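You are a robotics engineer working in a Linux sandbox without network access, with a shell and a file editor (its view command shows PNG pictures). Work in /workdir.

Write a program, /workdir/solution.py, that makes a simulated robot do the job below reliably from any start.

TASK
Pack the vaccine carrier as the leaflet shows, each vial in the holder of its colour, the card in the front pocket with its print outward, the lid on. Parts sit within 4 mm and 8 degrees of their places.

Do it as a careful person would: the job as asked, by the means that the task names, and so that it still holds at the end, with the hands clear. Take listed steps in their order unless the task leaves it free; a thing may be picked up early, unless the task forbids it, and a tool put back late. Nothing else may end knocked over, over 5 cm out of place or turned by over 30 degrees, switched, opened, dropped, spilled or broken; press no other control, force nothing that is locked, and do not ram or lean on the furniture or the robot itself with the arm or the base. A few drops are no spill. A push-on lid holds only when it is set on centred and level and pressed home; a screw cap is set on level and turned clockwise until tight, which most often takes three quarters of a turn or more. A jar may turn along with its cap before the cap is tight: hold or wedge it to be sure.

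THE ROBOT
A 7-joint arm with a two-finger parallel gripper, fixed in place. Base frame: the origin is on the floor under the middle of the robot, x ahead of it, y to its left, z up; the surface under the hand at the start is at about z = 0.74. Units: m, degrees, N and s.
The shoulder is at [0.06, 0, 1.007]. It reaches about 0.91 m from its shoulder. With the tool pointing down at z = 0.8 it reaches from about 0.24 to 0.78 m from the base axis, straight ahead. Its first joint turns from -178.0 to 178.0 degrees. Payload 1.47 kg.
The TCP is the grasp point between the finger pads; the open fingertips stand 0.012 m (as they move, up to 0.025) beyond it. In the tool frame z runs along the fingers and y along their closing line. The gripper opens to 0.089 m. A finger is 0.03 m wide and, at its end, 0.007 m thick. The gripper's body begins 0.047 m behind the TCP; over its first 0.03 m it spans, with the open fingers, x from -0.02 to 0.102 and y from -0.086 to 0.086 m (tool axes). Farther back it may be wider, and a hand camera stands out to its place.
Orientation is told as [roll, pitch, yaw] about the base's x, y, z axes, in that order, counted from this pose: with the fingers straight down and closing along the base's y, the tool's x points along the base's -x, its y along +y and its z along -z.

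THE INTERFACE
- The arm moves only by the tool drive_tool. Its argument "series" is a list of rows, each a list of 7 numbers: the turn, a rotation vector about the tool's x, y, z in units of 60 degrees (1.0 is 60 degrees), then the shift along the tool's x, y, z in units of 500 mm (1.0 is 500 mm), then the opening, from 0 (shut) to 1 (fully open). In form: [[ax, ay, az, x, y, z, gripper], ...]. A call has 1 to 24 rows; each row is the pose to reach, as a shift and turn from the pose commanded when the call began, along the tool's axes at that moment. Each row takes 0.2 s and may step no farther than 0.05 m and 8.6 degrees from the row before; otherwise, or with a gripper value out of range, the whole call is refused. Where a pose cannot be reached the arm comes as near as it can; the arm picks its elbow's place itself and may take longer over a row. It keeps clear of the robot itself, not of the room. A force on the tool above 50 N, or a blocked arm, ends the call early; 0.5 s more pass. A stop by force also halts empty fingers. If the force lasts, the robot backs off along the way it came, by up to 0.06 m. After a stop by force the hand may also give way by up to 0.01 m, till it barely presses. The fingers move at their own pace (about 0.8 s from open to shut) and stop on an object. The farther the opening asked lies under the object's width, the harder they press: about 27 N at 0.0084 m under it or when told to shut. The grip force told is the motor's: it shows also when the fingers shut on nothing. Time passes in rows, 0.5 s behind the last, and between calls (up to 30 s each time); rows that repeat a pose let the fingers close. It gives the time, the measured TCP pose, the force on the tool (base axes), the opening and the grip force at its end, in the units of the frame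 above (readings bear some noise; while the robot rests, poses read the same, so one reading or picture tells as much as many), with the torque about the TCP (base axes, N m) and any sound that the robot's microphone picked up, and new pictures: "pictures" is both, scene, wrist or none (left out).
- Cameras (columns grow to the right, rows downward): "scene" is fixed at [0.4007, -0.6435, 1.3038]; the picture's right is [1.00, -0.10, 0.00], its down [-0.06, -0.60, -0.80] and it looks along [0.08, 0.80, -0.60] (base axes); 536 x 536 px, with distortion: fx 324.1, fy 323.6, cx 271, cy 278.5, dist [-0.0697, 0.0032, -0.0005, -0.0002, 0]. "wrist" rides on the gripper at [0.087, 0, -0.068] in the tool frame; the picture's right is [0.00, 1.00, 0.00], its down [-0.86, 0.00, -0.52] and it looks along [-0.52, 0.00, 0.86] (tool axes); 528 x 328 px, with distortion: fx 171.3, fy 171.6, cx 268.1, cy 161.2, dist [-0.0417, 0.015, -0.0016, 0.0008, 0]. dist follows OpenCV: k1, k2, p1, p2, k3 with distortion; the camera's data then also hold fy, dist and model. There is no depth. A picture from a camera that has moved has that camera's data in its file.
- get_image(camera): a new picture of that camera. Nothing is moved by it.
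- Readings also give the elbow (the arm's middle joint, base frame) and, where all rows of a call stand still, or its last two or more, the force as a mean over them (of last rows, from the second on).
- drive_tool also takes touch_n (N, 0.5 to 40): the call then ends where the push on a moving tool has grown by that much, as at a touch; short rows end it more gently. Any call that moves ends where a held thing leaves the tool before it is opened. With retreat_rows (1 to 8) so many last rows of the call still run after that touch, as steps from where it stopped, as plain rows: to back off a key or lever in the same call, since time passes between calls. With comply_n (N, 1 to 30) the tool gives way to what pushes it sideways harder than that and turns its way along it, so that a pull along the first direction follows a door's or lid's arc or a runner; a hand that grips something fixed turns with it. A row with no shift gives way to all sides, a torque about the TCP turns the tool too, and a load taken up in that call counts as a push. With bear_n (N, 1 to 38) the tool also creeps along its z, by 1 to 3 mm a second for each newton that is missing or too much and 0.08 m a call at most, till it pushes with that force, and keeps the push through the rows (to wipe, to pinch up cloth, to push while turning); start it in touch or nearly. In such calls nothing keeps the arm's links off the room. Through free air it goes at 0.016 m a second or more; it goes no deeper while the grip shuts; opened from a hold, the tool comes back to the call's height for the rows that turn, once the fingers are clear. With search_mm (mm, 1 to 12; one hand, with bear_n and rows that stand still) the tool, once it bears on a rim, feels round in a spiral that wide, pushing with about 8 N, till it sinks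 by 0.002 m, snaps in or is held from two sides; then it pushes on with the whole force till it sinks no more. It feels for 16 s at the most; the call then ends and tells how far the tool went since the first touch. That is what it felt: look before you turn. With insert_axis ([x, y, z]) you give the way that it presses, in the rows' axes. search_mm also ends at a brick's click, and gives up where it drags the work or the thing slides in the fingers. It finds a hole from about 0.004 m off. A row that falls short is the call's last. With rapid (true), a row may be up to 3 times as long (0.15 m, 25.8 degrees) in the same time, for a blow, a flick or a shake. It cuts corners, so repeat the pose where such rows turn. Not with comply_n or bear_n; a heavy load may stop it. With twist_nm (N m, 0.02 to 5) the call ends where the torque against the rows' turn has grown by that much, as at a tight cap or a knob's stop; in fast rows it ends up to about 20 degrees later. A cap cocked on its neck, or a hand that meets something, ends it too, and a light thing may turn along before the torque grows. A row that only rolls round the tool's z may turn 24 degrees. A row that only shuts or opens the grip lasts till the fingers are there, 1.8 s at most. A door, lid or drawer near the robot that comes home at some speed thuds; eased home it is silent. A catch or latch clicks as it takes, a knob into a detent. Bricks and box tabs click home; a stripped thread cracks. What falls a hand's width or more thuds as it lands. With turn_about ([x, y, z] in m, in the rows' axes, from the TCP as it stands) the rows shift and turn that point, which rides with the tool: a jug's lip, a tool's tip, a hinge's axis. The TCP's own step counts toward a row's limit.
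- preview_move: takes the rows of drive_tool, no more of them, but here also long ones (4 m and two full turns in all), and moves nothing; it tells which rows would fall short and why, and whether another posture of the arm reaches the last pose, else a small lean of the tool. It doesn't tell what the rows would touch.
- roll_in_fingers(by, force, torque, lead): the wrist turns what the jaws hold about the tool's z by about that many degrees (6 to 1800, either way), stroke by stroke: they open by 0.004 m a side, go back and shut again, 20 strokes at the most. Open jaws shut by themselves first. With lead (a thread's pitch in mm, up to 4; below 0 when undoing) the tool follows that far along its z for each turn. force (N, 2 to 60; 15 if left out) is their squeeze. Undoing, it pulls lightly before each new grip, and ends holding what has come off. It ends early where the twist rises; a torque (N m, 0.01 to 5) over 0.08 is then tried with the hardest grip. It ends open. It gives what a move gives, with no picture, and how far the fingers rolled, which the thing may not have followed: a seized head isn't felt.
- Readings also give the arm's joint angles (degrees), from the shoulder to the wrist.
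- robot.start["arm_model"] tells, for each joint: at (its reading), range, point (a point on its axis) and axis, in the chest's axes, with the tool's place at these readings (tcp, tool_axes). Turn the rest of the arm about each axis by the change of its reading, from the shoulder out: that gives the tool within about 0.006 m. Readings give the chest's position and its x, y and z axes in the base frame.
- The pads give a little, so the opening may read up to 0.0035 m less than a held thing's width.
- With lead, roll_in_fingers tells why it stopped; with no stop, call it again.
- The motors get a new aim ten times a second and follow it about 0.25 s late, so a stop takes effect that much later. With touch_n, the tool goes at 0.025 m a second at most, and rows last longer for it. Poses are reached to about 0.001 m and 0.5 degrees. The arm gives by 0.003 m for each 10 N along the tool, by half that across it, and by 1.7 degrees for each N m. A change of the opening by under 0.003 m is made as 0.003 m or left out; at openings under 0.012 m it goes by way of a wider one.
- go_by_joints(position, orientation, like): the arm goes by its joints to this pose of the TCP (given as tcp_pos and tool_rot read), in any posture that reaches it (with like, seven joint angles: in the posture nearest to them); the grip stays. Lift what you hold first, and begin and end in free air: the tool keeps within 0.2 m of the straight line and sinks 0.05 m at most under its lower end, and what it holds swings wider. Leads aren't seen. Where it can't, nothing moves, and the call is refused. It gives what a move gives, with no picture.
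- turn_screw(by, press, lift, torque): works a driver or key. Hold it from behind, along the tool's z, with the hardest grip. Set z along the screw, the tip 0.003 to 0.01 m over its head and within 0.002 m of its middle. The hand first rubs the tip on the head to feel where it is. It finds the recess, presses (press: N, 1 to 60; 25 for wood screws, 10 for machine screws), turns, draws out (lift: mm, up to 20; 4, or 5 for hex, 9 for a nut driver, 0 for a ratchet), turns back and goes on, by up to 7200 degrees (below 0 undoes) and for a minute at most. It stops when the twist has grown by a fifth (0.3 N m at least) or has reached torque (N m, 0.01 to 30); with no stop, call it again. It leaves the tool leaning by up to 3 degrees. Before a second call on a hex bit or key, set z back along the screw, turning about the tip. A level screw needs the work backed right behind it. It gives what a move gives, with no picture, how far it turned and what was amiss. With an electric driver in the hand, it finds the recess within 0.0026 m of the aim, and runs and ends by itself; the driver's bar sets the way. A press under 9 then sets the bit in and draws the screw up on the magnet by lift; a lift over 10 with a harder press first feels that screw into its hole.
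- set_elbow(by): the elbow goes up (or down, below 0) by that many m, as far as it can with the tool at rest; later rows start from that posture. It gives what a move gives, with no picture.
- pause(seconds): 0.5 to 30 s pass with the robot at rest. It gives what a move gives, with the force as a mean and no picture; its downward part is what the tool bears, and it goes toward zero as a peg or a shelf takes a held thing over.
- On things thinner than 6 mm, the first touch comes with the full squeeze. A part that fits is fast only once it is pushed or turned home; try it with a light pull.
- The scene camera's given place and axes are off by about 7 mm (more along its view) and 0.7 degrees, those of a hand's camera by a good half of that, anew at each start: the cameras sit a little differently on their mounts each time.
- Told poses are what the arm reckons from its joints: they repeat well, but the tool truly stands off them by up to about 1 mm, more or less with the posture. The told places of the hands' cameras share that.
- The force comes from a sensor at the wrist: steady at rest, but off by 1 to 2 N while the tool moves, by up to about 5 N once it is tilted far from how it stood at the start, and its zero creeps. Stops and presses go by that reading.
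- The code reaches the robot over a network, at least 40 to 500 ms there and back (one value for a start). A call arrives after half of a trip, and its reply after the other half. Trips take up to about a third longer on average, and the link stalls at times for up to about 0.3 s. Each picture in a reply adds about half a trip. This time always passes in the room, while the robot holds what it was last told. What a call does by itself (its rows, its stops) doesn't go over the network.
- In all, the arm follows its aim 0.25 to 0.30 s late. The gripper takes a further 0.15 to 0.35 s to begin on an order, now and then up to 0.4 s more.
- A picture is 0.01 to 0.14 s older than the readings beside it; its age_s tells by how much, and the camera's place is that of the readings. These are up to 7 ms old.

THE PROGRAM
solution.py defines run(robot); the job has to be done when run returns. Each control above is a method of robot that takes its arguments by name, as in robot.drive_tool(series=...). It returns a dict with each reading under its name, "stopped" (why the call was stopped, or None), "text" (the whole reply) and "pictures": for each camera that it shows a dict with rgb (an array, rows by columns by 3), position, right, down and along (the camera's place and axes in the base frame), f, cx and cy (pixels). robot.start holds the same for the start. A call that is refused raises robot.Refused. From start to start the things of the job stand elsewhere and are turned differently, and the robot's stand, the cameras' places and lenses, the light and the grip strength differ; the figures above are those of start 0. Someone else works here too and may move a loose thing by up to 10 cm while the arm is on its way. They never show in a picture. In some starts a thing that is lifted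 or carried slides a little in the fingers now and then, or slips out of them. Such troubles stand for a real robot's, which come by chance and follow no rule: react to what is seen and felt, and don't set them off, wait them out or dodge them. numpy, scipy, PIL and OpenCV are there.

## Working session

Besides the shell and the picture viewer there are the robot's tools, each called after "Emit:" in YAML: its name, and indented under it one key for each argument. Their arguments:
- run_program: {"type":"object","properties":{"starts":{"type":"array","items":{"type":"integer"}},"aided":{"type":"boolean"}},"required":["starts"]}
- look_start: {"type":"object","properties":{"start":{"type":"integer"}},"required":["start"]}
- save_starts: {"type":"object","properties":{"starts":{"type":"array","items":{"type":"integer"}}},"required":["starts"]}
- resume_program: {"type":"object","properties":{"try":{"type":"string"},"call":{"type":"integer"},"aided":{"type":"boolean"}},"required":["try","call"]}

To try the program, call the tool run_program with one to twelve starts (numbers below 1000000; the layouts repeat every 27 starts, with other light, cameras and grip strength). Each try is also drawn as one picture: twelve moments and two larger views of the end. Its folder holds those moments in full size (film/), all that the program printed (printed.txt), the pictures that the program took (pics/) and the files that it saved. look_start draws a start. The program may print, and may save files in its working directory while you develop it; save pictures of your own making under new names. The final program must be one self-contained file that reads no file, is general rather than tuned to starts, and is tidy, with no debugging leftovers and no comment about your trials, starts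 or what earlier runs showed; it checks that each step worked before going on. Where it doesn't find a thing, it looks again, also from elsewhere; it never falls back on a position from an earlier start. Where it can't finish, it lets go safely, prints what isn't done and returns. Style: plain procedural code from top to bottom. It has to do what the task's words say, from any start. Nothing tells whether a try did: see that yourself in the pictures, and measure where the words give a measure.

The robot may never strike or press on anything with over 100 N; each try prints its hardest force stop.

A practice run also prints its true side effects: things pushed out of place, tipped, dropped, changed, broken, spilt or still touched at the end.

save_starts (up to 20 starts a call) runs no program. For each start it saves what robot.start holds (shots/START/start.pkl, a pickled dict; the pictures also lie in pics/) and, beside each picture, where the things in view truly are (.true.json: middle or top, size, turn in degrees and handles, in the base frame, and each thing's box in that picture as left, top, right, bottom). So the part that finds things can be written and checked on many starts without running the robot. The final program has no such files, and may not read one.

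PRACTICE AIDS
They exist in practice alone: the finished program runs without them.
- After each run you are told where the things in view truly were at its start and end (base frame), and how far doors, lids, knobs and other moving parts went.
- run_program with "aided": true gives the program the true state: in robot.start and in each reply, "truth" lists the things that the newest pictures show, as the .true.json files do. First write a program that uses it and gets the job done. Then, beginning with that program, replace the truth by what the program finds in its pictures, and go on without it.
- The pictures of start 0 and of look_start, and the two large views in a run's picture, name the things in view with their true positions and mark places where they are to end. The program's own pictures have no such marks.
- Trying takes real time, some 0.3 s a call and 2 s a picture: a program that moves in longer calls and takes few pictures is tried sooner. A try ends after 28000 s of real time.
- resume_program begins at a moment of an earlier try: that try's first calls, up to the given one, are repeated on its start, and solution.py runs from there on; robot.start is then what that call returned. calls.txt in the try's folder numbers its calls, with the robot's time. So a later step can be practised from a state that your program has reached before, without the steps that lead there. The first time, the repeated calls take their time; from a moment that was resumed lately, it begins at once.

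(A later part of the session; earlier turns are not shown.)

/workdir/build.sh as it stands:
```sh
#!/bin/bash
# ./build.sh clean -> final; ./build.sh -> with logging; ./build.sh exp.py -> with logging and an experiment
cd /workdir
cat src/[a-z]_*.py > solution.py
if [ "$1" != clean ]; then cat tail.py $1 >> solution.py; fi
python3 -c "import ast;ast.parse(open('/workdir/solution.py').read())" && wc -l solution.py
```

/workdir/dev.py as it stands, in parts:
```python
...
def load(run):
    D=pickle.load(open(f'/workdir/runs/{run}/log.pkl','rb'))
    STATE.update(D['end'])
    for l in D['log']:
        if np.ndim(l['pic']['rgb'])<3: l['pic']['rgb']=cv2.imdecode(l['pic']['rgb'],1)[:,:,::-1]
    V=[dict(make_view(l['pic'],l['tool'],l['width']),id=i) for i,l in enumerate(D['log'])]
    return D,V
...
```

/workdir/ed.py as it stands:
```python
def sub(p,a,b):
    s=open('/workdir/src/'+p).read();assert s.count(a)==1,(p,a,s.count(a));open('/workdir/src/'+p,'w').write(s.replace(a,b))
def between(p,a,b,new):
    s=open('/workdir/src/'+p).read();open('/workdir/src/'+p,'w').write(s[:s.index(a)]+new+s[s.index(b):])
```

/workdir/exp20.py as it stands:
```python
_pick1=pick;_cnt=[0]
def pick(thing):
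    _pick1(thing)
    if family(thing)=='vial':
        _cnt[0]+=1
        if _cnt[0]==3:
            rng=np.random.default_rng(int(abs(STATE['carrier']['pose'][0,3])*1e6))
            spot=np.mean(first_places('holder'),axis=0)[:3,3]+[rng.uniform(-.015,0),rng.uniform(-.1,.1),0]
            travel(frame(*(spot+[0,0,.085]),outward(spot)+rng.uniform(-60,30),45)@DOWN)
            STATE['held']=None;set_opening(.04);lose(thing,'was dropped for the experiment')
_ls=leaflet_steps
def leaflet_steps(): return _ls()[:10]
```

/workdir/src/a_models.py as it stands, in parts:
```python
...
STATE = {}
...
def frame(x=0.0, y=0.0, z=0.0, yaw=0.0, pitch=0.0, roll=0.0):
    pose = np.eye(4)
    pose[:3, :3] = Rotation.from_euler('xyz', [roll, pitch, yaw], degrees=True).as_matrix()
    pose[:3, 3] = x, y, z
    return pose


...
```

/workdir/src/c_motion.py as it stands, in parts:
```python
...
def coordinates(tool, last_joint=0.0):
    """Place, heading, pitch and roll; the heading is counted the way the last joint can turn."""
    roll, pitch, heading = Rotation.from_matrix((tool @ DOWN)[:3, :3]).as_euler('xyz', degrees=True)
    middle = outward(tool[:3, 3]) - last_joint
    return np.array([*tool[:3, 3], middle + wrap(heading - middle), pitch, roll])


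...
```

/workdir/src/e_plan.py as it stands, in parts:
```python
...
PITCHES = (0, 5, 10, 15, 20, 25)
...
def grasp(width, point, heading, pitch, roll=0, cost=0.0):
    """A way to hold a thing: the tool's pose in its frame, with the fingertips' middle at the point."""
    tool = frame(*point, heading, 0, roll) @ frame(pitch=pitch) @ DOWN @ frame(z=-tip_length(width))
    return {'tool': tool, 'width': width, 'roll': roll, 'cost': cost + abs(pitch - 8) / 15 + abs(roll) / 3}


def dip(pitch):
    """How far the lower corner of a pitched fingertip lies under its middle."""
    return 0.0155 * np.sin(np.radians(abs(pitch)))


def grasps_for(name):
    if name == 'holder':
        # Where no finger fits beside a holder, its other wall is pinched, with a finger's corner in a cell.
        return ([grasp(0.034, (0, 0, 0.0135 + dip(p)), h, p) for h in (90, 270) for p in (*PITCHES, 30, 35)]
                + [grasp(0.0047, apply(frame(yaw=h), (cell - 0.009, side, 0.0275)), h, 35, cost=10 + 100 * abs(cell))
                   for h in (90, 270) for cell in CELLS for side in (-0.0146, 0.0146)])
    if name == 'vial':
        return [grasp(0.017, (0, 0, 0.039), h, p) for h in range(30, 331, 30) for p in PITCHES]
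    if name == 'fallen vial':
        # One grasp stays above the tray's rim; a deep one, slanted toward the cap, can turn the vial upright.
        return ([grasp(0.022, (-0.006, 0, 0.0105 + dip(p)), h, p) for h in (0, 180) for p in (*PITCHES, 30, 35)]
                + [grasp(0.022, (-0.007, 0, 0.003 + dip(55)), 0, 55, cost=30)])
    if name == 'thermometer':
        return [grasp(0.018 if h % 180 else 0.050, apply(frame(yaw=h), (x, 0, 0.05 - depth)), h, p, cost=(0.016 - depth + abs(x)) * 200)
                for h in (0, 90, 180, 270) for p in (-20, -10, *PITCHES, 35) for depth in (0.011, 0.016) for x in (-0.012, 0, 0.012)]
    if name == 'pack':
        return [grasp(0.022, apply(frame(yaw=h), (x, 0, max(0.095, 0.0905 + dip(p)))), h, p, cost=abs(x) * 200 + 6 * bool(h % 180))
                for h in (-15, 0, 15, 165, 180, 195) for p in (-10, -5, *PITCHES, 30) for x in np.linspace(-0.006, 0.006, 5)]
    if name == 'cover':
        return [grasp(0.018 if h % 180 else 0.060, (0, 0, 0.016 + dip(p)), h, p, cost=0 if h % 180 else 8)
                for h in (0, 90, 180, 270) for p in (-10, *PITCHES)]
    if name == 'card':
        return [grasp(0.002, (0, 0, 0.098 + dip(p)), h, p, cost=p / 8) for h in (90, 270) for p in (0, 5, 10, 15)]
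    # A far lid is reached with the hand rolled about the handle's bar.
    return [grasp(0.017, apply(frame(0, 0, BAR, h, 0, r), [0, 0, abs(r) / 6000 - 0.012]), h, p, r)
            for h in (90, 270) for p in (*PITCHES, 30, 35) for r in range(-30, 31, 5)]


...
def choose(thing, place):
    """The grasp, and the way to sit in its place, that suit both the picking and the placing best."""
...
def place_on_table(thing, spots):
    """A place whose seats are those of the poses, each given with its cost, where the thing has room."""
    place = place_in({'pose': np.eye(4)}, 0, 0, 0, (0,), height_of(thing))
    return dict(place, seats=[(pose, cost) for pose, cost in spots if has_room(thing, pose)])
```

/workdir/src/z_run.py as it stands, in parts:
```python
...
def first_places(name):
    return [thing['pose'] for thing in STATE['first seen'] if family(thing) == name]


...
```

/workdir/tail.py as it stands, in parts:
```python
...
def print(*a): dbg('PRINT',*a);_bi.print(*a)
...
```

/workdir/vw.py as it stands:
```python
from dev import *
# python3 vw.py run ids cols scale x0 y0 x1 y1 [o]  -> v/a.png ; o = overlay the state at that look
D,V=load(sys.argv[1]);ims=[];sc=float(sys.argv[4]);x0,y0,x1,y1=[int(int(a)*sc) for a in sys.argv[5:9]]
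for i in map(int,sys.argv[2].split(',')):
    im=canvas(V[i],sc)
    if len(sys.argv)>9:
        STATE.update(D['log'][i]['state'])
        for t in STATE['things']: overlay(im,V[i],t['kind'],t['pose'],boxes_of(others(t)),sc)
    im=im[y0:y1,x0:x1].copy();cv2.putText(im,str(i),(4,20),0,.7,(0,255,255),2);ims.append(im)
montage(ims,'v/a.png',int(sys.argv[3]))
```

Emit:
run_program:
  starts: [2037,2041,2042,2035,2031,2033]
  aided: true

```text
start 2037: the program ran to its end; ended at 885 s after 396 calls; force stops 0; side effects: none; picture: runs/046_start2037/film.png
truly, at the start (base frame, m): vaccine carrier middle [0.65, 0.098, 0.814], turned -93.0 degrees; coolant pack middle [0.522, -0.135, 0.799], turned -90.0 degrees; coolant pack middle [0.584, -0.135, 0.799], turned -90.0 degrees; coolant pack middle [0.646, -0.135, 0.799], turned -90.0 degrees; coolant pack middle [0.708, -0.135, 0.799], turned -90.0 degrees; green vial holder middle [0.545, 0.499, 0.758], turned -90.0 degrees; green-capped vial middle [0.49, 0.551, 0.767], turned -120.0 degrees; green-capped vial middle [0.491, 0.44, 0.767], turned -95.0 degrees; green-capped vial middle [0.491, 0.403, 0.767], turned -70.0 degrees; green-capped vial middle [0.491, 0.329, 0.767], turned -45.0 degrees; orange vial holder middle [0.546, 0.343, 0.758], turned -90.0 degrees; orange-capped vial middle [0.49, 0.514, 0.767], turned -120.0 degrees; orange-capped vial middle [0.49, 0.477, 0.767], turned -95.0 degrees; orange-capped vial middle [0.491, 0.366, 0.767], turned -70.0 degrees; orange-capped vial middle [0.491, 0.292, 0.767], turned -45.0 degrees; carrier thermometer middle [0.563, -0.255, 0.769], turned -90.0 degrees
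truly, at the end (base frame, m): vaccine carrier middle [0.65, 0.098, 0.814], turned -93.0 degrees; coolant pack middle [0.522, -0.135, 0.799], turned -90.0 degrees; coolant pack middle [0.584, -0.135, 0.799], turned -90.0 degrees; coolant pack middle [0.646, -0.135, 0.799], turned -90.0 degrees; coolant pack middle [0.708, -0.135, 0.799], turned -90.0 degrees; green vial holder middle [0.619, 0.098, 0.799], turned -93.0 degrees; orange vial holder middle [0.69, 0.094, 0.799], turned -93.0 degrees; orange-capped vial middle [0.691, 0.11, 0.812], turned -94.0 degrees; orange-capped vial middle [0.692, 0.141, 0.812], turned 163.0 degrees; carrier thermometer middle [0.563, -0.255, 0.769], turned -90.0 degrees; foam cover middle [0.67, -0.295, 0.76], turned -90.0 degrees; record card middle [0.515, -0.315, 0.799], turned -90.0 degrees; carrier lid middle [0.72, 0.39, 0.773], turned -90.0 degrees
Setback: the orange vial was dropped for the experiment.
Setback: the fallen orange vial has to be found anew.
The carrier is packed.
END cpu 23 time 884.6 calls 394 pics 91

start 2041: the program ran to its end; ended at 1278 s after 565 calls; force stops 0; side effects: none; picture: runs/046_start2041/film.png
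truly, at the start (base frame, m): vaccine carrier middle [0.69, 0.153, 0.814], turned -93.0 degrees; coolant pack middle [0.572, -0.085, 0.799], turned -90.0 degrees; coolant pack middle [0.634, -0.085, 0.799], turned -90.0 degrees; coolant pack middle [0.696, -0.085, 0.799], turned -90.0 degrees; coolant pack middle [0.758, -0.085, 0.799], turned -90.0 degrees; green vial holder middle [0.582, 0.538, 0.758], turned -90.0 degrees; green-capped vial middle [0.527, 0.59, 0.767], turned -120.0 degrees; green-capped vial middle [0.527, 0.479, 0.767], turned -95.0 degrees; green-capped vial middle [0.527, 0.442, 0.767], turned -70.0 degrees; green-capped vial middle [0.527, 0.368, 0.767], turned -45.0 degrees; orange vial holder middle [0.582, 0.382, 0.758], turned -90.0 degrees; orange-capped vial middle [0.527, 0.553, 0.767], turned -120.0 degrees; orange-capped vial middle [0.527, 0.516, 0.767], turned -95.0 degrees; orange-capped vial middle [0.527, 0.405, 0.767], turned -70.0 degrees; orange-capped vial middle [0.527, 0.331, 0.767], turned -45.0 degrees; carrier thermometer middle [0.604, -0.248, 0.769], turned 129.0 degrees
truly, at the end (base frame, m): vaccine carrier middle [0.69, 0.153, 0.814], turned -93.0 degrees; coolant pack middle [0.572, -0.085, 0.799], turned -90.0 degrees; coolant pack middle [0.634, -0.085, 0.799], turned -90.0 degrees; coolant pack middle [0.696, -0.085, 0.799], turned -90.0 degrees; coolant pack middle [0.758, -0.085, 0.799], turned -90.0 degrees; orange vial holder middle [0.729, 0.151, 0.799], turned -92.0 degrees; orange-capped vial middle [0.731, 0.165, 0.812], turned -92.0 degrees; orange-capped vial middle [0.585, 0.603, 0.759], turned -167.0 degrees; orange-capped vial middle [0.729, 0.134, 0.812], turned -73.0 degrees; orange-capped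 vial middle [0.727, 0.104, 0.812], turned -167.0 degrees; carrier thermometer middle [0.604, -0.248, 0.769], turned 129.0 degrees; foam cover middle [0.72, -0.245, 0.76], turned -90.0 degrees; record card middle [0.565, -0.265, 0.799], turned -90.0 degrees; carrier lid middle [0.763, 0.431, 0.773], turned -89.0 degrees
Setback: the orange vial was dropped for the experiment.
Setback: the fallen orange vial has to be found anew.
Setback: the fallen orange vial has to be found anew.
Setback: the fallen orange vial has to be found anew.
Setback: the fallen orange vial has to be found anew.
Setback: the fallen orange vial has to be found anew.
Setback: the fallen orange vial has to be found anew.
Setback: the fallen orange vial has to be found anew.
Not done: orange vial.
END cpu 47 time 1278.3 calls 561 pics 169

start 2042: the program ran to its end; ended at 882 s after 397 calls; force stops 0; side effects: none; picture: runs/046_start2042/film.png
truly, at the start (base frame, m): vaccine carrier middle [0.6, 0.096, 0.814], turned -88.0 degrees; coolant pack middle [0.472, -0.135, 0.799], turned -90.0 degrees; coolant pack middle [0.534, -0.135, 0.799], turned -90.0 degrees; coolant pack middle [0.596, -0.135, 0.799], turned -90.0 degrees; coolant pack middle [0.658, -0.135, 0.799], turned -90.0 degrees; green vial holder middle [0.483, 0.483, 0.758], turned -92.0 degrees; green-capped vial middle [0.43, 0.537, 0.767], turned -122.0 degrees; green-capped vial middle [0.426, 0.426, 0.767], turned -97.0 degrees; green-capped vial middle [0.425, 0.389, 0.767], turned -72.0 degrees; green-capped vial middle [0.422, 0.316, 0.767], turned -47.0 degrees; orange vial holder middle [0.477, 0.327, 0.758], turned -92.0 degrees; orange-capped vial middle [0.429, 0.5, 0.767],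 turned -122.0 degrees; orange-capped vial middle [0.427, 0.463, 0.767], turned -97.0 degrees; orange-capped vial middle [0.423, 0.353, 0.767], turned -72.0 degrees; orange-capped vial middle [0.42, 0.279, 0.767], turned -47.0 degrees; carrier thermometer middle [0.504, -0.241, 0.769], turned -164.0 degrees
truly, at the end (base frame, m): vaccine carrier middle [0.6, 0.096, 0.814], turned -88.0 degrees; coolant pack middle [0.472, -0.135, 0.799], turned -90.0 degrees; coolant pack middle [0.534, -0.135, 0.799], turned -90.0 degrees; coolant pack middle [0.596, -0.135, 0.799], turned -90.0 degrees; coolant pack middle [0.658, -0.135, 0.799], turned -90.0 degrees; green vial holder middle [0.569, 0.096, 0.799], turned -88.0 degrees; green-capped vial middle [0.567, 0.141, 0.812], turned 179.0 degrees; green-capped vial middle [0.569, 0.111, 0.812], turned -65.0 degrees; green-capped vial middle [0.571, 0.081, 0.812], turned 138.0 degrees; green-capped vial middle [0.572, 0.049, 0.812], turned -15.0 degrees; orange vial holder middle [0.641, 0.098, 0.799], turned -87.0 degrees; orange-capped vial middle [0.64, 0.113, 0.812], turned -89.0 degrees; orange-capped vial middle [0.638, 0.146, 0.812], turned 168.0 degrees; orange-capped vial middle [0.642, 0.083, 0.812], turned 108.0 degrees; orange-capped vial middle [0.643, 0.052, 0.812], turned -133.0 degrees; carrier thermometer middle [0.504, -0.241, 0.769], turned -164.0 degrees
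Setback: the orange vial was dropped for the experiment.
Setback: the fallen orange vial has to be found anew.
The carrier is packed.
END cpu 24 time 881.5 calls 396 pics 91

start 2035: the program ran to its end; ended at 786 s after 394 calls; force stops 0; side effects: none; picture: runs/046_start2035/film.png
truly, at the start (base frame, m): vaccine carrier middle [0.644, 0.189, 0.814], turned -90.0 degrees; coolant pack middle [0.522, -0.035, 0.799], turned -90.0 degrees; coolant pack middle [0.584, -0.035, 0.799], turned -90.0 degrees; coolant pack middle [0.646, -0.035, 0.799], turned -90.0 degrees; coolant pack middle [0.708, -0.035, 0.799], turned -90.0 degrees; green vial holder middle [0.542, 0.571, 0.758], turned -90.0 degrees; green-capped vial middle [0.487, 0.623, 0.767], turned -120.0 degrees; green-capped vial middle [0.487, 0.512, 0.767], turned -95.0 degrees; green-capped vial middle [0.486, 0.475, 0.767], turned -70.0 degrees; green-capped vial middle [0.486, 0.401, 0.767], turned -45.0 degrees; orange vial holder middle [0.541, 0.415, 0.758], turned -90.0 degrees; orange-capped vial middle [0.487, 0.586, 0.767], turned -120.0 degrees; orange-capped vial middle [0.487, 0.549, 0.767], turned -95.0 degrees; orange-capped vial middle [0.486, 0.438, 0.767], turned -70.0 degrees; orange-capped vial middle [0.485, 0.364, 0.767], turned -45.0 degrees; carrier thermometer middle [0.511, -0.135, 0.769], turned 170.0 degrees
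truly, at the end (base frame, m): vaccine carrier middle [0.644, 0.189, 0.814], turned -90.0 degrees; coolant pack middle [0.522, -0.035, 0.799], turned -90.0 degrees; coolant pack middle [0.584, -0.035, 0.799], turned -90.0 degrees; coolant pack middle [0.646, -0.035, 0.799], turned -90.0 degrees; coolant pack middle [0.708, -0.035, 0.799], turned -90.0 degrees; green-capped vial middle [0.612, 0.236, 0.812], turned -91.0 degrees; green-capped vial middle [0.611, 0.206, 0.812], turned -67.0 degrees; green-capped vial middle [0.611, 0.175, 0.812], turned -42.0 degrees; orange vial holder middle [0.683, 0.188, 0.799], turned -90.0 degrees; orange-capped vial middle [0.682, 0.203, 0.812], turned -90.0 degrees; orange-capped vial middle [0.683, 0.235, 0.812], turned -75.0 degrees; orange-capped vial middle [0.682, 0.172, 0.812], turned -71.0 degrees; carrier thermometer middle [0.511, -0.135, 0.769], turned 170.0 degrees; foam cover middle [0.67, -0.195, 0.76], turned -90.0 degrees; record card middle [0.515, -0.215, 0.799], turned -90.0 degrees; carrier lid middle [0.72, 0.49, 0.773], turned -90.0 degrees
Setback: the orange vial was dropped for the experiment.
Setback: the fallen orange vial has to be found anew.
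The carrier is packed.
END cpu 19 time 785.5 calls 394 pics 91

start 2031: the program ran to its end; ended at 857 s after 408 calls; force stops 0; side effects: none; picture: runs/046_start2031/film.png
truly, at the start (base frame, m): vaccine carrier middle [0.607, 0.241, 0.814], turned -91.0 degrees; coolant pack middle [0.472, 0.015, 0.799], turned -90.0 degrees; coolant pack middle [0.534, 0.015, 0.799], turned -90.0 degrees; coolant pack middle [0.596, 0.015, 0.799], turned -90.0 degrees; coolant pack middle [0.658, 0.015, 0.799], turned -90.0 degrees; green vial holder middle [0.482, 0.638, 0.758], turned -90.0 degrees; green-capped vial middle [0.427, 0.69, 0.767], turned -120.0 degrees; green-capped vial middle [0.427, 0.579, 0.767], turned -95.0 degrees; green-capped vial middle [0.427, 0.542, 0.767], turned -70.0 degrees; green-capped vial middle [0.427, 0.468, 0.767], turned -45.0 degrees; orange vial holder middle [0.482, 0.482, 0.758], turned -90.0 degrees; orange-capped vial middle [0.427, 0.653, 0.767], turned -120.0 degrees; orange-capped vial middle [0.427, 0.616, 0.767], turned -95.0 degrees; orange-capped vial middle [0.427, 0.505, 0.767], turned -70.0 degrees; orange-capped vial middle [0.427, 0.431, 0.767], turned -45.0 degrees; carrier thermometer middle [0.524, -0.107, 0.769], turned 77.0 degrees
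truly, at the end (base frame, m): vaccine carrier middle [0.607, 0.241, 0.814], turned -91.0 degrees; coolant pack middle [0.472, 0.015, 0.799], turned -90.0 degrees; coolant pack middle [0.534, 0.015, 0.799], turned -90.0 degrees; coolant pack middle [0.596, 0.015, 0.799], turned -90.0 degrees; coolant pack middle [0.658, 0.015, 0.799], turned -90.0 degrees; green vial holder middle [0.574, 0.243, 0.799], turned -91.0 degrees; green-capped vial middle [0.574, 0.258, 0.812], turned -66.0 degrees; green-capped vial middle [0.574, 0.228, 0.812], turned -38.0 degrees; green-capped vial middle [0.574, 0.196, 0.812], turned -47.0 degrees; carrier thermometer middle [0.524, -0.107, 0.769], turned 77.0 degrees; foam cover middle [0.62, -0.145, 0.76], turned -90.0 degrees; record card middle [0.465, -0.165, 0.799], turned -90.0 degrees; carrier lid middle [0.662, 0.53, 0.773], turned -92.0 degrees; coolant tray middle [0.565, -0.065, 0.757], turned -90.0 degrees
Setback: the green holder is not where it was.
Setback: the orange vial was dropped for the experiment.
Setback: the fallen orange vial has to be found anew.
The carrier is packed.
END cpu 20 time 857.0 calls 408 pics 96

start 2033: the program ran to its end; ended at 891 s after 412 calls; force stops 0; side effects: none; picture: runs/046_start2033/film.png
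truly, at the start (base frame, m): vaccine carrier middle [0.672, 0.04, 0.814], turned -91.0 degrees; coolant pack middle [0.522, -0.185, 0.799], turned -90.0 degrees; coolant pack middle [0.584, -0.185, 0.799], turned -90.0 degrees; coolant pack middle [0.646, -0.185, 0.799], turned -90.0 degrees; coolant pack middle [0.708, -0.185, 0.799], turned -90.0 degrees; green vial holder middle [0.54, 0.459, 0.758], turned -94.0 degrees; green-capped vial middle [0.489, 0.514, 0.767], turned -124.0 degrees; green-capped vial middle [0.481, 0.404, 0.767], turned -99.0 degrees; green-capped vial middle [0.478, 0.367, 0.767], turned -74.0 degrees; green-capped vial middle [0.473, 0.293, 0.767], turned -49.0 degrees; orange vial holder middle [0.529, 0.303, 0.758], turned -94.0 degrees; orange-capped vial middle [0.486, 0.478, 0.767], turned -124.0 degrees; orange-capped vial middle [0.483, 0.441, 0.767], turned -99.0 degrees; orange-capped vial middle [0.476, 0.33, 0.767], turned -74.0 degrees; orange-capped vial middle [0.47, 0.256, 0.767], turned -49.0 degrees; carrier thermometer middle [0.563, -0.305, 0.769], turned -90.0 degrees
truly, at the end (base frame, m): vaccine carrier middle [0.672, 0.04, 0.814], turned -91.0 degrees; coolant pack middle [0.522, -0.185, 0.799], turned -90.0 degrees; coolant pack middle [0.584, -0.185, 0.799], turned -90.0 degrees; coolant pack middle [0.646, -0.185, 0.799], turned -90.0 degrees; coolant pack middle [0.708, -0.185, 0.799], turned -90.0 degrees; green vial holder middle [0.64, 0.039, 0.799], turned -91.0 degrees; green-capped vial middle [0.641, 0.085, 0.812], turned 173.0 degrees; green-capped vial middle [0.64, 0.054, 0.812], turned 139.0 degrees; green-capped vial middle [0.64, 0.023, 0.812], turned 135.0 degrees; orange vial holder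 middle [0.712, 0.04, 0.799], turned -91.0 degrees; orange-capped vial middle [0.712, 0.055, 0.812], turned -94.0 degrees; orange-capped vial middle [0.713, 0.086, 0.812], turned 15.0 degrees; orange-capped vial middle [0.712, 0.025, 0.812], turned 105.0 degrees; carrier thermometer middle [0.563, -0.305, 0.769], turned -90.0 degrees; foam cover middle [0.67, -0.345, 0.76], turned -90.0 degrees; record card middle [0.515, -0.365, 0.799], turned -90.0 degrees
Setback: the green holder cannot be reached: the fingers met something.
Setback: the orange vial was dropped for the experiment.
Setback: the fallen orange vial has to be found anew.
The carrier is packed.
END cpu 23 time 891.4 calls 411 pics 96
```

```bash
cd /workdir && grep -n "fallen\|PRINT" runs/046_start2041/dbg.txt | grep -v "PLAN" | cut -c1-220 | head -12; grep -n "PLAN fallen" runs/046_start2041/dbg.txt | sed -n 37p; echo; grep -n -B14 -A3 "cannot be reached" runs/046_start2033/dbg.txt | cut -c1-230; echo;  grep -n -A200 "search fallen" runs/046_start2037/dbg.txt | grep -v "PLAN fallen" | head -32 | cut -c1-200
```

```text
125:PRINT Setback: the orange vial was dropped for the experiment.
270:  search fallen orange vial [76, 77, 78] (0.5853 0.6034 0.7410 y86.6 t0.0) e0.79 c0.90 n67
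308:PRINT Setback: the fallen orange vial has to be found anew.
329:  search fallen orange vial [91, 92, 93] (0.5842 0.6016 0.7435 y90.4 t0.0) e0.72 c0.80 n68
367:PRINT Setback: the fallen orange vial has to be found anew.
389:  search fallen orange vial [106, 107, 108] (0.5847 0.6029 0.7417 y88.1 t0.0) e0.75 c0.89 n67
427:PRINT Setback: the fallen orange vial has to be found anew.
449:  search fallen orange vial [121, 122, 123] (0.5858 0.6036 0.7403 y85.8 t0.0) e0.75 c0.78 n64
487:PRINT Setback: the fallen orange vial has to be found anew.
509:  search fallen orange vial [136, 137, 138] (0.5853 0.6041 0.7398 y87.5 t0.0) e0.75 c0.80 n68
547:PRINT Setback: the fallen orange vial has to be found anew.
568:  search fallen orange vial [151, 152, 153] (0.5857 0.6036 0.7404 y86.2 t0.0) e0.78 c0.67 n69
307:PLAN fallen orange vial NONE

46-  drive 42 {'touch_n': 3.5} t 102.6 stop stopped in row 11: the force on the tool changed by as much  err 0.0063 [0.7106, 0.0386, 0.8245] F [-0.5, -0.3, 0.4] w 0.0336 
47-LOWERED orange holder True (0, 0) depth 1.3 [-0.5, -0.3, 0.4] (0.0366 0.0005 0.0453 y180.0 t3.0)
48-LOOK 13 pack_next/seated call 46 [0.709, 0.038, 0.939, 269.6, 5.0, 2.8] q [-24, 41, 40, 73, -22, 71, -75]
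49-  fit track_carrier carrier [13] (0.6760 0.0399 0.7399 y-0.7 t0.0) e0.99 c1.00 n92 d [0.1, 0.0, 0.0] [0.0, 0.0, -0.0]
50-  fit seated orange holder [13] (0.7115 0.0403 0.7849 y-0.6 t0.5) e1.00 c1.00 n76 d [-0.6, 0.9, 1.0] [0.5, 0.1, 0.0]
51-  fit refit orange holder [13] (0.7115 0.0398 0.7840 y-0.7 t0.0) e1.00 c1.00 n76 d [-0.5, 0.4, 0.1] [0.0, 0.0, 0.0]
52-SEATED orange holder True true-wanted [-0.1, 0.6, 1.1] tilt 0
53-PLAN green holder effort 6.4 [0.539, 0.457, 0.783, 265.888, 5.0, 0.0] [0.642, 0.038, 0.823, 269.067, 4.993, -3.011]
54-LOOK 14 pick/pick/watch call 49 [0.537, 0.417, 0.913, 265.8, 5.0, -0.1] q [10, 39, 42, 82, -24, 65, -32]
55-  fit refit green holder [14] (0.5397 0.4581 0.7423 y175.8 t0.0) e1.00 c1.00 n80 d [-0.3, 0.8, -1.4] [0.0, 0.0, -0.1]
56-LOOK 15 pick/pick call 54 [0.54, 0.456, 0.817, 265.4, 5.0, -0.1] q [17, 51, 38, 78, -30, 58, -27]
57-  fit pick green holder [15] (0.5399 0.4586 0.7437 y175.8 t0.0) e1.00 c1.00 n76 d [-0.2, -0.5, 1.4] [0.0, 0.0, -0.0]
58-  fit refit green holder [14, 15] (0.5398 0.4583 0.7432 y175.7 t0.0) e0.98 c1.00 n156 d [-0.1, -0.2, 1.0] [0.0, 0.0, -0.1]
59-  drive 56 {'touch_n': 4} t 125.4 stop stopped in row 6: the force on the tool changed by as much a err 0.0134 [0.5399, 0.4561, 0.7958] F [-0.3, -0.6, 0.5] w 0.0476 
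60:PRINT Setback: the green holder cannot be reached: the fingers met something.
61-LOOK 16 next_part/survey/views_from/watch call 59 [0.481, 0.402, 0.945, 223.6, 19.9, -0.0] q [6, 13, 40, 115, -14, 36, 10]
62-LOOK 17 next_part/survey/views_from/watch call 61 [0.372, 0.474, 0.957, 161.8, 10.0, 0.0] q [33, 20, 32, 96, -22, 66, 91]
63-LOOK 18 next_part/survey/views_from/watch call 63 [0.568, 0.417, 0.957, 303.8, 9.9, 0.2] q [8, 49, 52, 63, -28, 80, -72]

271:  search fallen orange vial [76, 77, 78] (0.5264 0.4493 0.7434 y127.9 t0.0) e0.73 c0.89 n98
309-LOOK 79 pick/pick/watch call 324 [0.493, 0.491, 0.903, 127.8, 9.8, 0.0] q [84, 60, -65, 63, 42, 83, 83]
310-  fit refit fallen orange vial [79] (0.5264 0.4488 0.7432 y128.0 t0.0) e0.71 c1.00 n34 d [-0.4, 0.3, -0.3] [0.0, 0.0, 0.1]
311-LOOK 80 move_to/pick/pick call 329 [0.527, 0.448, 0.815, 128.3, 9.7, 0.2] q [83, 64, -62, 74, 46, 71, 76]
312-  fit pick fallen orange vial [80] (0.5259 0.4489 0.7419 y128.2 t0.0) e0.68 c0.83 n34 d [0.4, 0.3, -1.3] [0.0, 0.0, 0.2]
313-  fit refit fallen orange vial [79, 80] (0.5262 0.4488 0.7424 y127.9 t0.0) e0.69 c0.92 n68 d [0.1, 0.2, -0.8] [0.0, 0.0, -0.1]
314-  drive 331 {'touch_n': 4} t 720.9 stop  err 0.0003 [0.5273, 0.4477, 0.78] F [-0.2, 0.1, 0.7] w 0.0356 
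315-PICKED fallen orange vial 0.022 27.8 [-0.1, 0.0, 0.3]
316-  drive 335 {'touch_n': 4} t 736.8 stop  err 0.0008 [0.5209, 0.3435, 0.8637] F [-0.2, 0.4, 0.3] w 0.022 
317-  drive 336 {'touch_n': 4} t 741.6 stop  err 0.0007 [0.5217, 0.3442, 0.7922] F [-0.3, 0.5, 0.2] w 0.022 
318-  drive 337 {'touch_n': 3} t 745.4 stop stopped in row 15: the force on the tool changed by as much  err 0.0061 [0.5216, 0.344, 0.7804] F [-0.2, 0.5, 0.8] w 0.022 
320-LOOK 81 pick/pick/watch call 343 [0.408, 0.278, 0.838, 210.4, 49.1, 0.4] q [134, 30, -83, 146, 162, 16, -127]
321-  fit refit fallen orange vial [81] (0.5204 0.3405 0.7460 y-149.1 t0.0) e0.74 c1.00 n34 d [0.7, 2.4, 1.4] [0.0, 0.0, 0.9]
322-LOOK 82 move_to/pick/pick call 348 [0.509, 0.334, 0.811, 211.3, 54.8, 0.3] q [105, 46, -63, 128, 160, 26, -119]
323-  fit pick fallen orange vial [82] (0.5218 0.3411 0.7473 y-148.1 t0.0) e0.91 c1.00 n34 d [-1.5, 0.2, 1.2] [0.0, 0.0, 1.0]
324-  fit refit fallen orange vial [81, 82] (0.5219 0.3411 0.7450 y-148.0 t0.0) e0.75 c1.00 n68 d [-1.6, 0.3, -1.0] [0.0, 0.0, 1.1]
325-  drive 350 {'touch_n': 4} t 772.9 stop  err 0.0004 [0.5104, 0.3343, 0.7752] F [0.2, 0.9, 0.8] w 0.0356 
326-PICKED fallen orange vial 0.0212 27.5 [0.2, 1.1, 0.6]
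327-  drive 355 {'touch_n': 4} t 792.9 stop  err 0.0006 [0.5095, 0.3594, 0.8628] F [0.1, -0.3, 0.8] w 0.0212 
328-  drive 356 {'touch_n': 4} t 797.7 stop  err 0.0009 [0.5105, 0.359, 0.7909] F [0.1, -0.2, 0.5] w 0.0212 
329-  drive 357 {'touch_n': 3} t 801.5 stop stopped in row 15: the force on the tool changed by as much  err 0.0068 [0.5103, 0.3593, 0.7802] F [-0.1, -0.2, 1.0] w 0.0212 
330-PRINT Setback: the fallen orange vial has to be found anew.
331-LOOK 83 next_part/survey/views_from/watch call 362 [0.46, 0.286, 0.947, 215.8, 19.8, 0.2] q [143, 18, -110, 133, 30, 36, -22]
332-UNWIND
333-LOOK 84 next_part/survey/views_from/watch call 365 [0.36, 0.356, 0.958, 154.0, 10.1, -0.2] q [17, -2, 37, 121, -10, 59, 85]
334-LOOK 85 next_part/survey/views_from/watch call 367 [0.547, 0.288, 0.956, 295.4, 10.1, -0.1] q [4, 21, 27, 95, 1, 66, -86]
335-  search orange vial [83, 84, 85] (0.5228 0.3420 0.7390 y0.0 t0.0) e0.64 c1.00 n123
336-PLAN orange vial effort 2.5 [0.523, 0.342, 0.803, 210.0, 0.0, 0.0] [0.693, 0.142, 0.853, 177.122, 0.0, 0.0]
337-LOOK 86 pick/pick/watch call 370 [0.498, 0.327, 0.931, 210.0, 0.3, -0.1] q [21, 17, 18, 103, -6, 61, 11]
338-  fit refit orange vial [86] (0.5213 0.3411 0.7376 y0.0 t0.0) e0.74 c1.00 n47 d [-1.5, -0.9, -1.4] [0.0, 0.0, 0.0]
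339-LOOK 87 pick/pick call 375 [0.521, 0.341, 0.837, 210.0, 0.0, 0.4] q [23, 29, 16, 101, -10, 51, 13]
340-  fit pick orange vial [87] (0.5207 0.3407 0.7397 y0.0 t0.0) e0.91 c1.00 n47 d [-0.7, -0.4, 2.1] [0.0, 0.0, 0.0]
```

```bash
cd /workdir && sed -n 64,66p runs/046_start2033/dbg.txt | cut -c1-200; python3 - <<'E'
from ed import *
sub('e_plan.py',"""        return ([grasp(0.022, (-0.006, 0, 0.0105 + dip(p)), h, p) for h in (0, 180) for p in (*PITCHES, 30, 35)]
""","""        return ([grasp(0.022, (-0.006, 0, 0.0105 + dip(p)), h, p, r) for h in (0, 180) for p in (*PITCHES, 35) for r in range(-16, 17, 8)]
""")
E
cat > t47.py <<'E'
from dev import *
D=pickle.load(open(f'runs/046_start2041/log.pkl','rb'));STATE.update(D['end'])
middle = np.mean([np.mean(first_places(name), axis=0)[:3, 3] for name in ('holder', 'vial')], axis=0)
points = middle + np.outer((0, 0.08, -0.08), first_places('holder')[0][:3, 1])
poses = [frame(*point, yaw) for point in points for yaw in range(0, 360, 30)]
upright = [(pose @ frame(0.011, 0, 0.0235, pitch=-90), 0) for pose in poses]
vial=dict(kind='fallen orange vial',pose=frame(.5853,.6034,.741,86.6),packed=False)
plans=[(pose, choose(dict(vial, pose=pose), place_on_table(vial, upright))) for pose in poses]
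for z in .741,.744:
  vial['pose'][2,3]=z
  c=choose(vial,place_on_table(vial,[(p,c['effort']/2) for p,c in plans if c]))
  print(c and (c['effort'],coordinates(vial['pose']@c['tool']).round(3)))
E
python3 t47.py; python3 vw.py 046_start2041 76,77,78 3 1.2 0 0 528 328
```

```text
  search green holder [16, 17, 18] (0.5207 0.4344 0.7425 y176.0 t0.0) e1.00 c1.00 n220
PLAN green holder effort 17.3 [0.538, 0.475, 0.79, 266.038, 35.0, 0.0] [0.655, 0.081, 0.832, 269.329, 35.0, 0.0]
LOOK 19 pick/pick/watch call 66 [0.513, 0.327, 0.872, 265.7, 34.7, -0.3] q [-35, 35, 67, 125, -4, 23, -60]
(np.float64(25.350025900431685), array([  0.581,   0.587,   0.78 , 270.313,  24.74 ,   8.815]))
(np.float64(25.333856570845473), array([  0.581,   0.587,   0.783, 270.313,  24.74 ,   8.815]))
```

View /workdir/v/a.png

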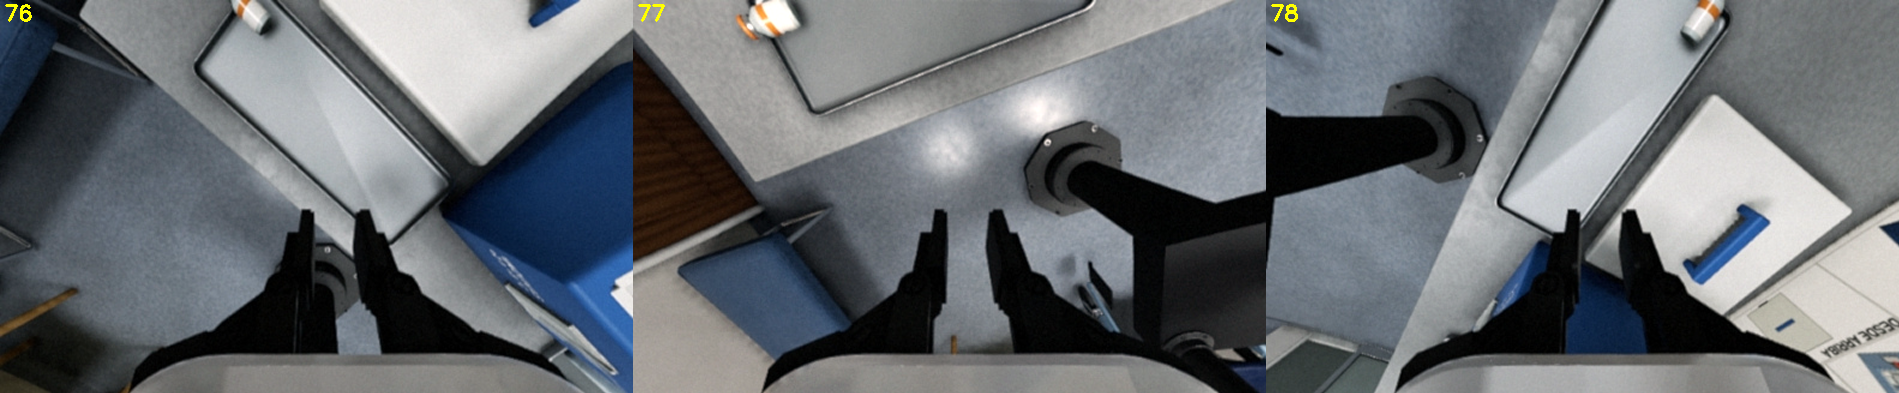

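```bash
cd /workdir && ./build.sh exp20.py
```

```text
1463 solution.py
```

Emit:
run_program:
  starts: [2041,2036,2027,2023]
  aided: true

```text
start 2041: the program ran to its end; ended at 898 s after 396 calls; force stops 0; side effects: none; picture: runs/047_start2041/film.png
truly, at the start (base frame, m): vaccine carrier middle [0.69, 0.153, 0.814], turned -93.0 degrees; coolant pack middle [0.572, -0.085, 0.799], turned -90.0 degrees; coolant pack middle [0.634, -0.085, 0.799], turned -90.0 degrees; coolant pack middle [0.696, -0.085, 0.799], turned -90.0 degrees; coolant pack middle [0.758, -0.085, 0.799], turned -90.0 degrees; green vial holder middle [0.582, 0.538, 0.758], turned -90.0 degrees; green-capped vial middle [0.527, 0.59, 0.767], turned -120.0 degrees; green-capped vial middle [0.527, 0.479, 0.767], turned -95.0 degrees; green-capped vial middle [0.527, 0.442, 0.767], turned -70.0 degrees; green-capped vial middle [0.527, 0.368, 0.767], turned -45.0 degrees; orange vial holder middle [0.582, 0.382, 0.758], turned -90.0 degrees; orange-capped vial middle [0.527, 0.553, 0.767], turned -120.0 degrees; orange-capped vial middle [0.527, 0.516, 0.767], turned -95.0 degrees; orange-capped vial middle [0.527, 0.405, 0.767], turned -70.0 degrees; orange-capped vial middle [0.527, 0.331, 0.767], turned -45.0 degrees; carrier thermometer middle [0.604, -0.248, 0.769], turned 129.0 degrees
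truly, at the end (base frame, m): vaccine carrier middle [0.69, 0.153, 0.814], turned -93.0 degrees; coolant pack middle [0.572, -0.085, 0.799], turned -90.0 degrees; coolant pack middle [0.634, -0.085, 0.799], turned -90.0 degrees; coolant pack middle [0.696, -0.085, 0.799], turned -90.0 degrees; coolant pack middle [0.758, -0.085, 0.799], turned -90.0 degrees; orange vial holder middle [0.728, 0.15, 0.799], turned -93.0 degrees; orange-capped vial middle [0.729, 0.166, 0.812], turned -93.0 degrees; orange-capped vial middle [0.731, 0.197, 0.812], turned 33.0 degrees; orange-capped vial middle [0.727, 0.135, 0.812], turned -74.0 degrees; orange-capped vial middle [0.726, 0.104, 0.812], turned -168.0 degrees; carrier thermometer middle [0.604, -0.248, 0.769], turned 129.0 degrees; foam cover middle [0.72, -0.245, 0.76], turned -90.0 degrees; record card middle [0.565, -0.265, 0.799], turned -90.0 degrees; carrier lid middle [0.763, 0.431, 0.773], turned -89.0 degrees
Setback: the orange vial was dropped for the experiment.
Setback: the fallen orange vial has to be found anew.
The carrier is packed.
END cpu 25 time 898.3 calls 395 pics 91

start 2036: the program ran to its end; ended at 930 s after 407 calls; force stops 0; side effects: none; picture: runs/047_start2036/film.png
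truly, at the start (base frame, m): vaccine carrier middle [0.713, 0.146, 0.814], turned -91.0 degrees; coolant pack middle [0.572, -0.085, 0.799], turned -90.0 degrees; coolant pack middle [0.634, -0.085, 0.799], turned -90.0 degrees; coolant pack middle [0.696, -0.085, 0.799], turned -90.0 degrees; coolant pack middle [0.758, -0.085, 0.799], turned -90.0 degrees; green vial holder middle [0.592, 0.558, 0.758], turned -90.0 degrees; green-capped vial middle [0.536, 0.61, 0.767], turned -120.0 degrees; green-capped vial middle [0.537, 0.499, 0.767], turned -95.0 degrees; green-capped vial middle [0.537, 0.462, 0.767], turned -70.0 degrees; green-capped vial middle [0.537, 0.388, 0.767], turned -45.0 degrees; orange vial holder middle [0.592, 0.402, 0.758], turned -90.0 degrees; orange-capped vial middle [0.537, 0.573, 0.767], turned -120.0 degrees; orange-capped vial middle [0.537, 0.536, 0.767], turned -95.0 degrees; orange-capped vial middle [0.537, 0.425, 0.767], turned -70.0 degrees; orange-capped vial middle [0.537, 0.351, 0.767], turned -45.0 degrees; carrier thermometer middle [0.584, -0.188, 0.769], turned -11.0 degrees
truly, at the end (base frame, m): vaccine carrier middle [0.713, 0.146, 0.814], turned -91.0 degrees; coolant pack middle [0.572, -0.085, 0.799], turned -90.0 degrees; coolant pack middle [0.634, -0.085, 0.799], turned -90.0 degrees; coolant pack middle [0.696, -0.085, 0.799], turned -90.0 degrees; coolant pack middle [0.758, -0.085, 0.799], turned -90.0 degrees; orange vial holder middle [0.752, 0.145, 0.799], turned -91.0 degrees; orange-capped vial middle [0.752, 0.16, 0.812], turned -175.0 degrees; orange-capped vial middle [0.753, 0.192, 0.812], turned -167.0 degrees; carrier thermometer middle [0.584, -0.188, 0.769], turned -11.0 degrees;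 foam cover middle [0.72, -0.245, 0.76], turned -90.0 degrees; record card middle [0.565, -0.265, 0.799], turned -90.0 degrees; carrier lid middle [0.77, 0.44, 0.773], turned -90.0 degrees
Setback: the orange vial was dropped for the experiment.
Setback: the fallen orange vial has to be found anew.
The carrier is packed.
END cpu 24 time 930.0 calls 406 pics 92

start 2027: the program ran to its end; ended at 958 s after 401 calls; force stops 0; side effects: none; picture: runs/047_start2027/film.png
truly, at the start (base frame, m): vaccine carrier middle [0.524, 0.049, 0.814], turned -87.0 degrees; coolant pack middle [0.422, -0.185, 0.799], turned -90.0 degrees; coolant pack middle [0.484, -0.185, 0.799], turned -90.0 degrees; coolant pack middle [0.546, -0.185, 0.799], turned -90.0 degrees; coolant pack middle [0.608, -0.185, 0.799], turned -90.0 degrees; green vial holder middle [0.444, 0.436, 0.758], turned -92.0 degrees; green-capped vial middle [0.39, 0.49, 0.767], turned -122.0 degrees; green-capped vial middle [0.387, 0.379, 0.767], turned -97.0 degrees; green-capped vial middle [0.386, 0.342, 0.767], turned -72.0 degrees; green-capped vial middle [0.384, 0.268, 0.767], turned -47.0 degrees; orange vial holder middle [0.439, 0.281, 0.758], turned -92.0 degrees; orange-capped vial middle [0.389, 0.453, 0.767], turned -122.0 degrees; orange-capped vial middle [0.388, 0.416, 0.767], turned -97.0 degrees; orange-capped vial middle [0.385, 0.305, 0.767], turned -72.0 degrees; orange-capped vial middle [0.383, 0.231, 0.767], turned -47.0 degrees; carrier thermometer middle [0.412, -0.3, 0.769], turned 35.0 degrees
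truly, at the end (base frame, m): vaccine carrier middle [0.525, 0.049, 0.814], turned -87.0 degrees; coolant pack middle [0.422, -0.185, 0.799], turned -90.0 degrees; coolant pack middle [0.484, -0.185, 0.799], turned -90.0 degrees; coolant pack middle [0.546, -0.185, 0.799], turned -90.0 degrees; coolant pack middle [0.608, -0.185, 0.799], turned -90.0 degrees; green vial holder middle [0.494, 0.048, 0.799], turned -87.0 degrees; green-capped vial middle [0.49, 0.094, 0.812], turned -179.0 degrees; green-capped vial middle [0.492, 0.063, 0.812], turned 116.0 degrees; green-capped vial middle [0.494, 0.033, 0.812], turned 141.0 degrees; green-capped vial middle [0.496, 0.0, 0.812], turned -14.0 degrees; orange vial holder middle [0.564, 0.05, 0.799], turned -87.0 degrees; orange-capped vial middle [0.564, 0.066, 0.812], turned 90.0 degrees; orange-capped vial middle [0.562, 0.096, 0.812], turned 168.0 degrees; orange-capped vial middle [0.566, 0.035, 0.812], turned 110.0 degrees; orange-capped vial middle [0.567, 0.003, 0.812], turned -163.0 degrees; carrier thermometer middle [0.412, -0.3, 0.769], turned 35.0 degrees
Setback: the orange vial was dropped for the experiment.
Setback: the fallen orange vial has to be found anew.
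The carrier is packed.
END cpu 31 time 958.3 calls 400 pics 91

start 2023: the program ran to its end; ended at 952 s after 465 calls; force stops 0; side effects: none; picture: runs/047_start2023/film.png
truly, at the start (base frame, m): vaccine carrier middle [0.612, 0.196, 0.814], turned -86.0 degrees; coolant pack middle [0.472, -0.035, 0.799], turned -90.0 degrees; coolant pack middle [0.534, -0.035, 0.799], turned -90.0 degrees; coolant pack middle [0.596, -0.035, 0.799], turned -90.0 degrees; coolant pack middle [0.658, -0.035, 0.799], turned -90.0 degrees; green vial holder middle [0.48, 0.61, 0.758], turned -88.0 degrees; green-capped vial middle [0.424, 0.661, 0.767], turned -118.0 degrees; green-capped vial middle [0.427, 0.55, 0.767], turned -93.0 degrees; green-capped vial middle [0.428, 0.513, 0.767], turned -68.0 degrees; green-capped vial middle [0.43, 0.439, 0.767], turned -43.0 degrees; orange vial holder middle [0.485, 0.454, 0.758], turned -88.0 degrees; orange-capped vial middle [0.425, 0.624, 0.767], turned -118.0 degrees; orange-capped vial middle [0.426, 0.587, 0.767], turned -93.0 degrees; orange-capped vial middle [0.429, 0.476, 0.767], turned -68.0 degrees; orange-capped vial middle [0.431, 0.402, 0.767], turned -43.0 degrees; carrier thermometer middle [0.491, -0.159, 0.769], turned 165.0 degrees
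truly, at the end (base frame, m): vaccine carrier middle [0.612, 0.196, 0.814], turned -86.0 degrees; coolant pack middle [0.472, -0.035, 0.799], turned -90.0 degrees; coolant pack middle [0.534, -0.035, 0.799], turned -90.0 degrees; coolant pack middle [0.596, -0.035, 0.799], turned -90.0 degrees; coolant pack middle [0.658, -0.035, 0.799], turned -90.0 degrees; green vial holder middle [0.581, 0.195, 0.799], turned -85.0 degrees; green-capped vial middle [0.577, 0.241, 0.812], turned -82.0 degrees; green-capped vial middle [0.58, 0.209, 0.812], turned -58.0 degrees; green-capped vial middle [0.581, 0.18, 0.812], turned -64.0 degrees; green-capped vial middle [0.585, 0.148, 0.812], turned -38.0 degrees; orange vial holder middle [0.652, 0.199, 0.799], turned -85.0 degrees; orange-capped vial middle [0.652, 0.214, 0.812], turned -113.0 degrees; orange-capped vial middle [0.65, 0.245, 0.812], turned -160.0 degrees; orange-capped vial middle [0.654, 0.184, 0.812], turned -64.0 degrees; orange-capped vial middle [0.656, 0.152, 0.812], turned -160.0 degrees; carrier thermometer middle [0.491, -0.159, 0.769], turned 165.0 degrees
Setback: the green holder is not where it was.
Setback: the orange vial was dropped for the experiment.
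Setback: the fallen orange vial has to be found anew.
The carrier is packed.
END cpu 28 time 951.6 calls 465 pics 103
```

```bash
cd /workdir && rm -rf src_bak_047 && cp -r src src_bak_047 && ./build.sh && cat stats.py
```

```text
1451 solution.py
import re,glob,sys,collections,numpy as np
S=collections.defaultdict(list);M=collections.defaultdict(list);L=collections.defaultdict(list)
for f in [g for a in sys.argv[1:] for g in sorted(glob.glob(f'runs/{a}_*/dbg.txt'))]:
    for l in open(f):
        m=re.match(r'SEATED (.*?) (True|False) true-wanted \[(.*?)\] tilt (\d+)',l)
        if m:
            v=np.array(eval(m[3]+','+m[4]));k=m[1].split()[-1]
            if abs(v[:3]).max()<25: S[k].append(v)
        if l.startswith('SEATED') and 'False' in l: print(f,l.strip())
        m=re.match(r'  fit (\S+) (.*?) \[(.*?)\] .* e(\S+) c(\S+) n(\d+)',l)
        if m and int(m[6])>=10: M[m[1],m[2].split()[-1],m[3].count(',')+1].append(float(m[4])*(.5+.5*np.fmin(float(m[5]),1)))
        m=re.match(r'LOWERED (.*?) (True|False) \((.*?)\) depth (\S+)',l)
        if m: L[m[1].split()[-1],m[2]].append(float(m[4]))
for k,v in S.items(): v=np.array(v);print(k,len(v),'mean',v.mean(0).round(1),'maxabs',abs(v).max(0))
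for k in sorted(M): v=np.sort(M[k]);print(k,len(v),v[:4].round(2),'med %.2f'%np.median(v))
for k in sorted(L): v=np.sort(L[k]);print(k,len(v),v[:2],np.median(v),v[-3:])
```

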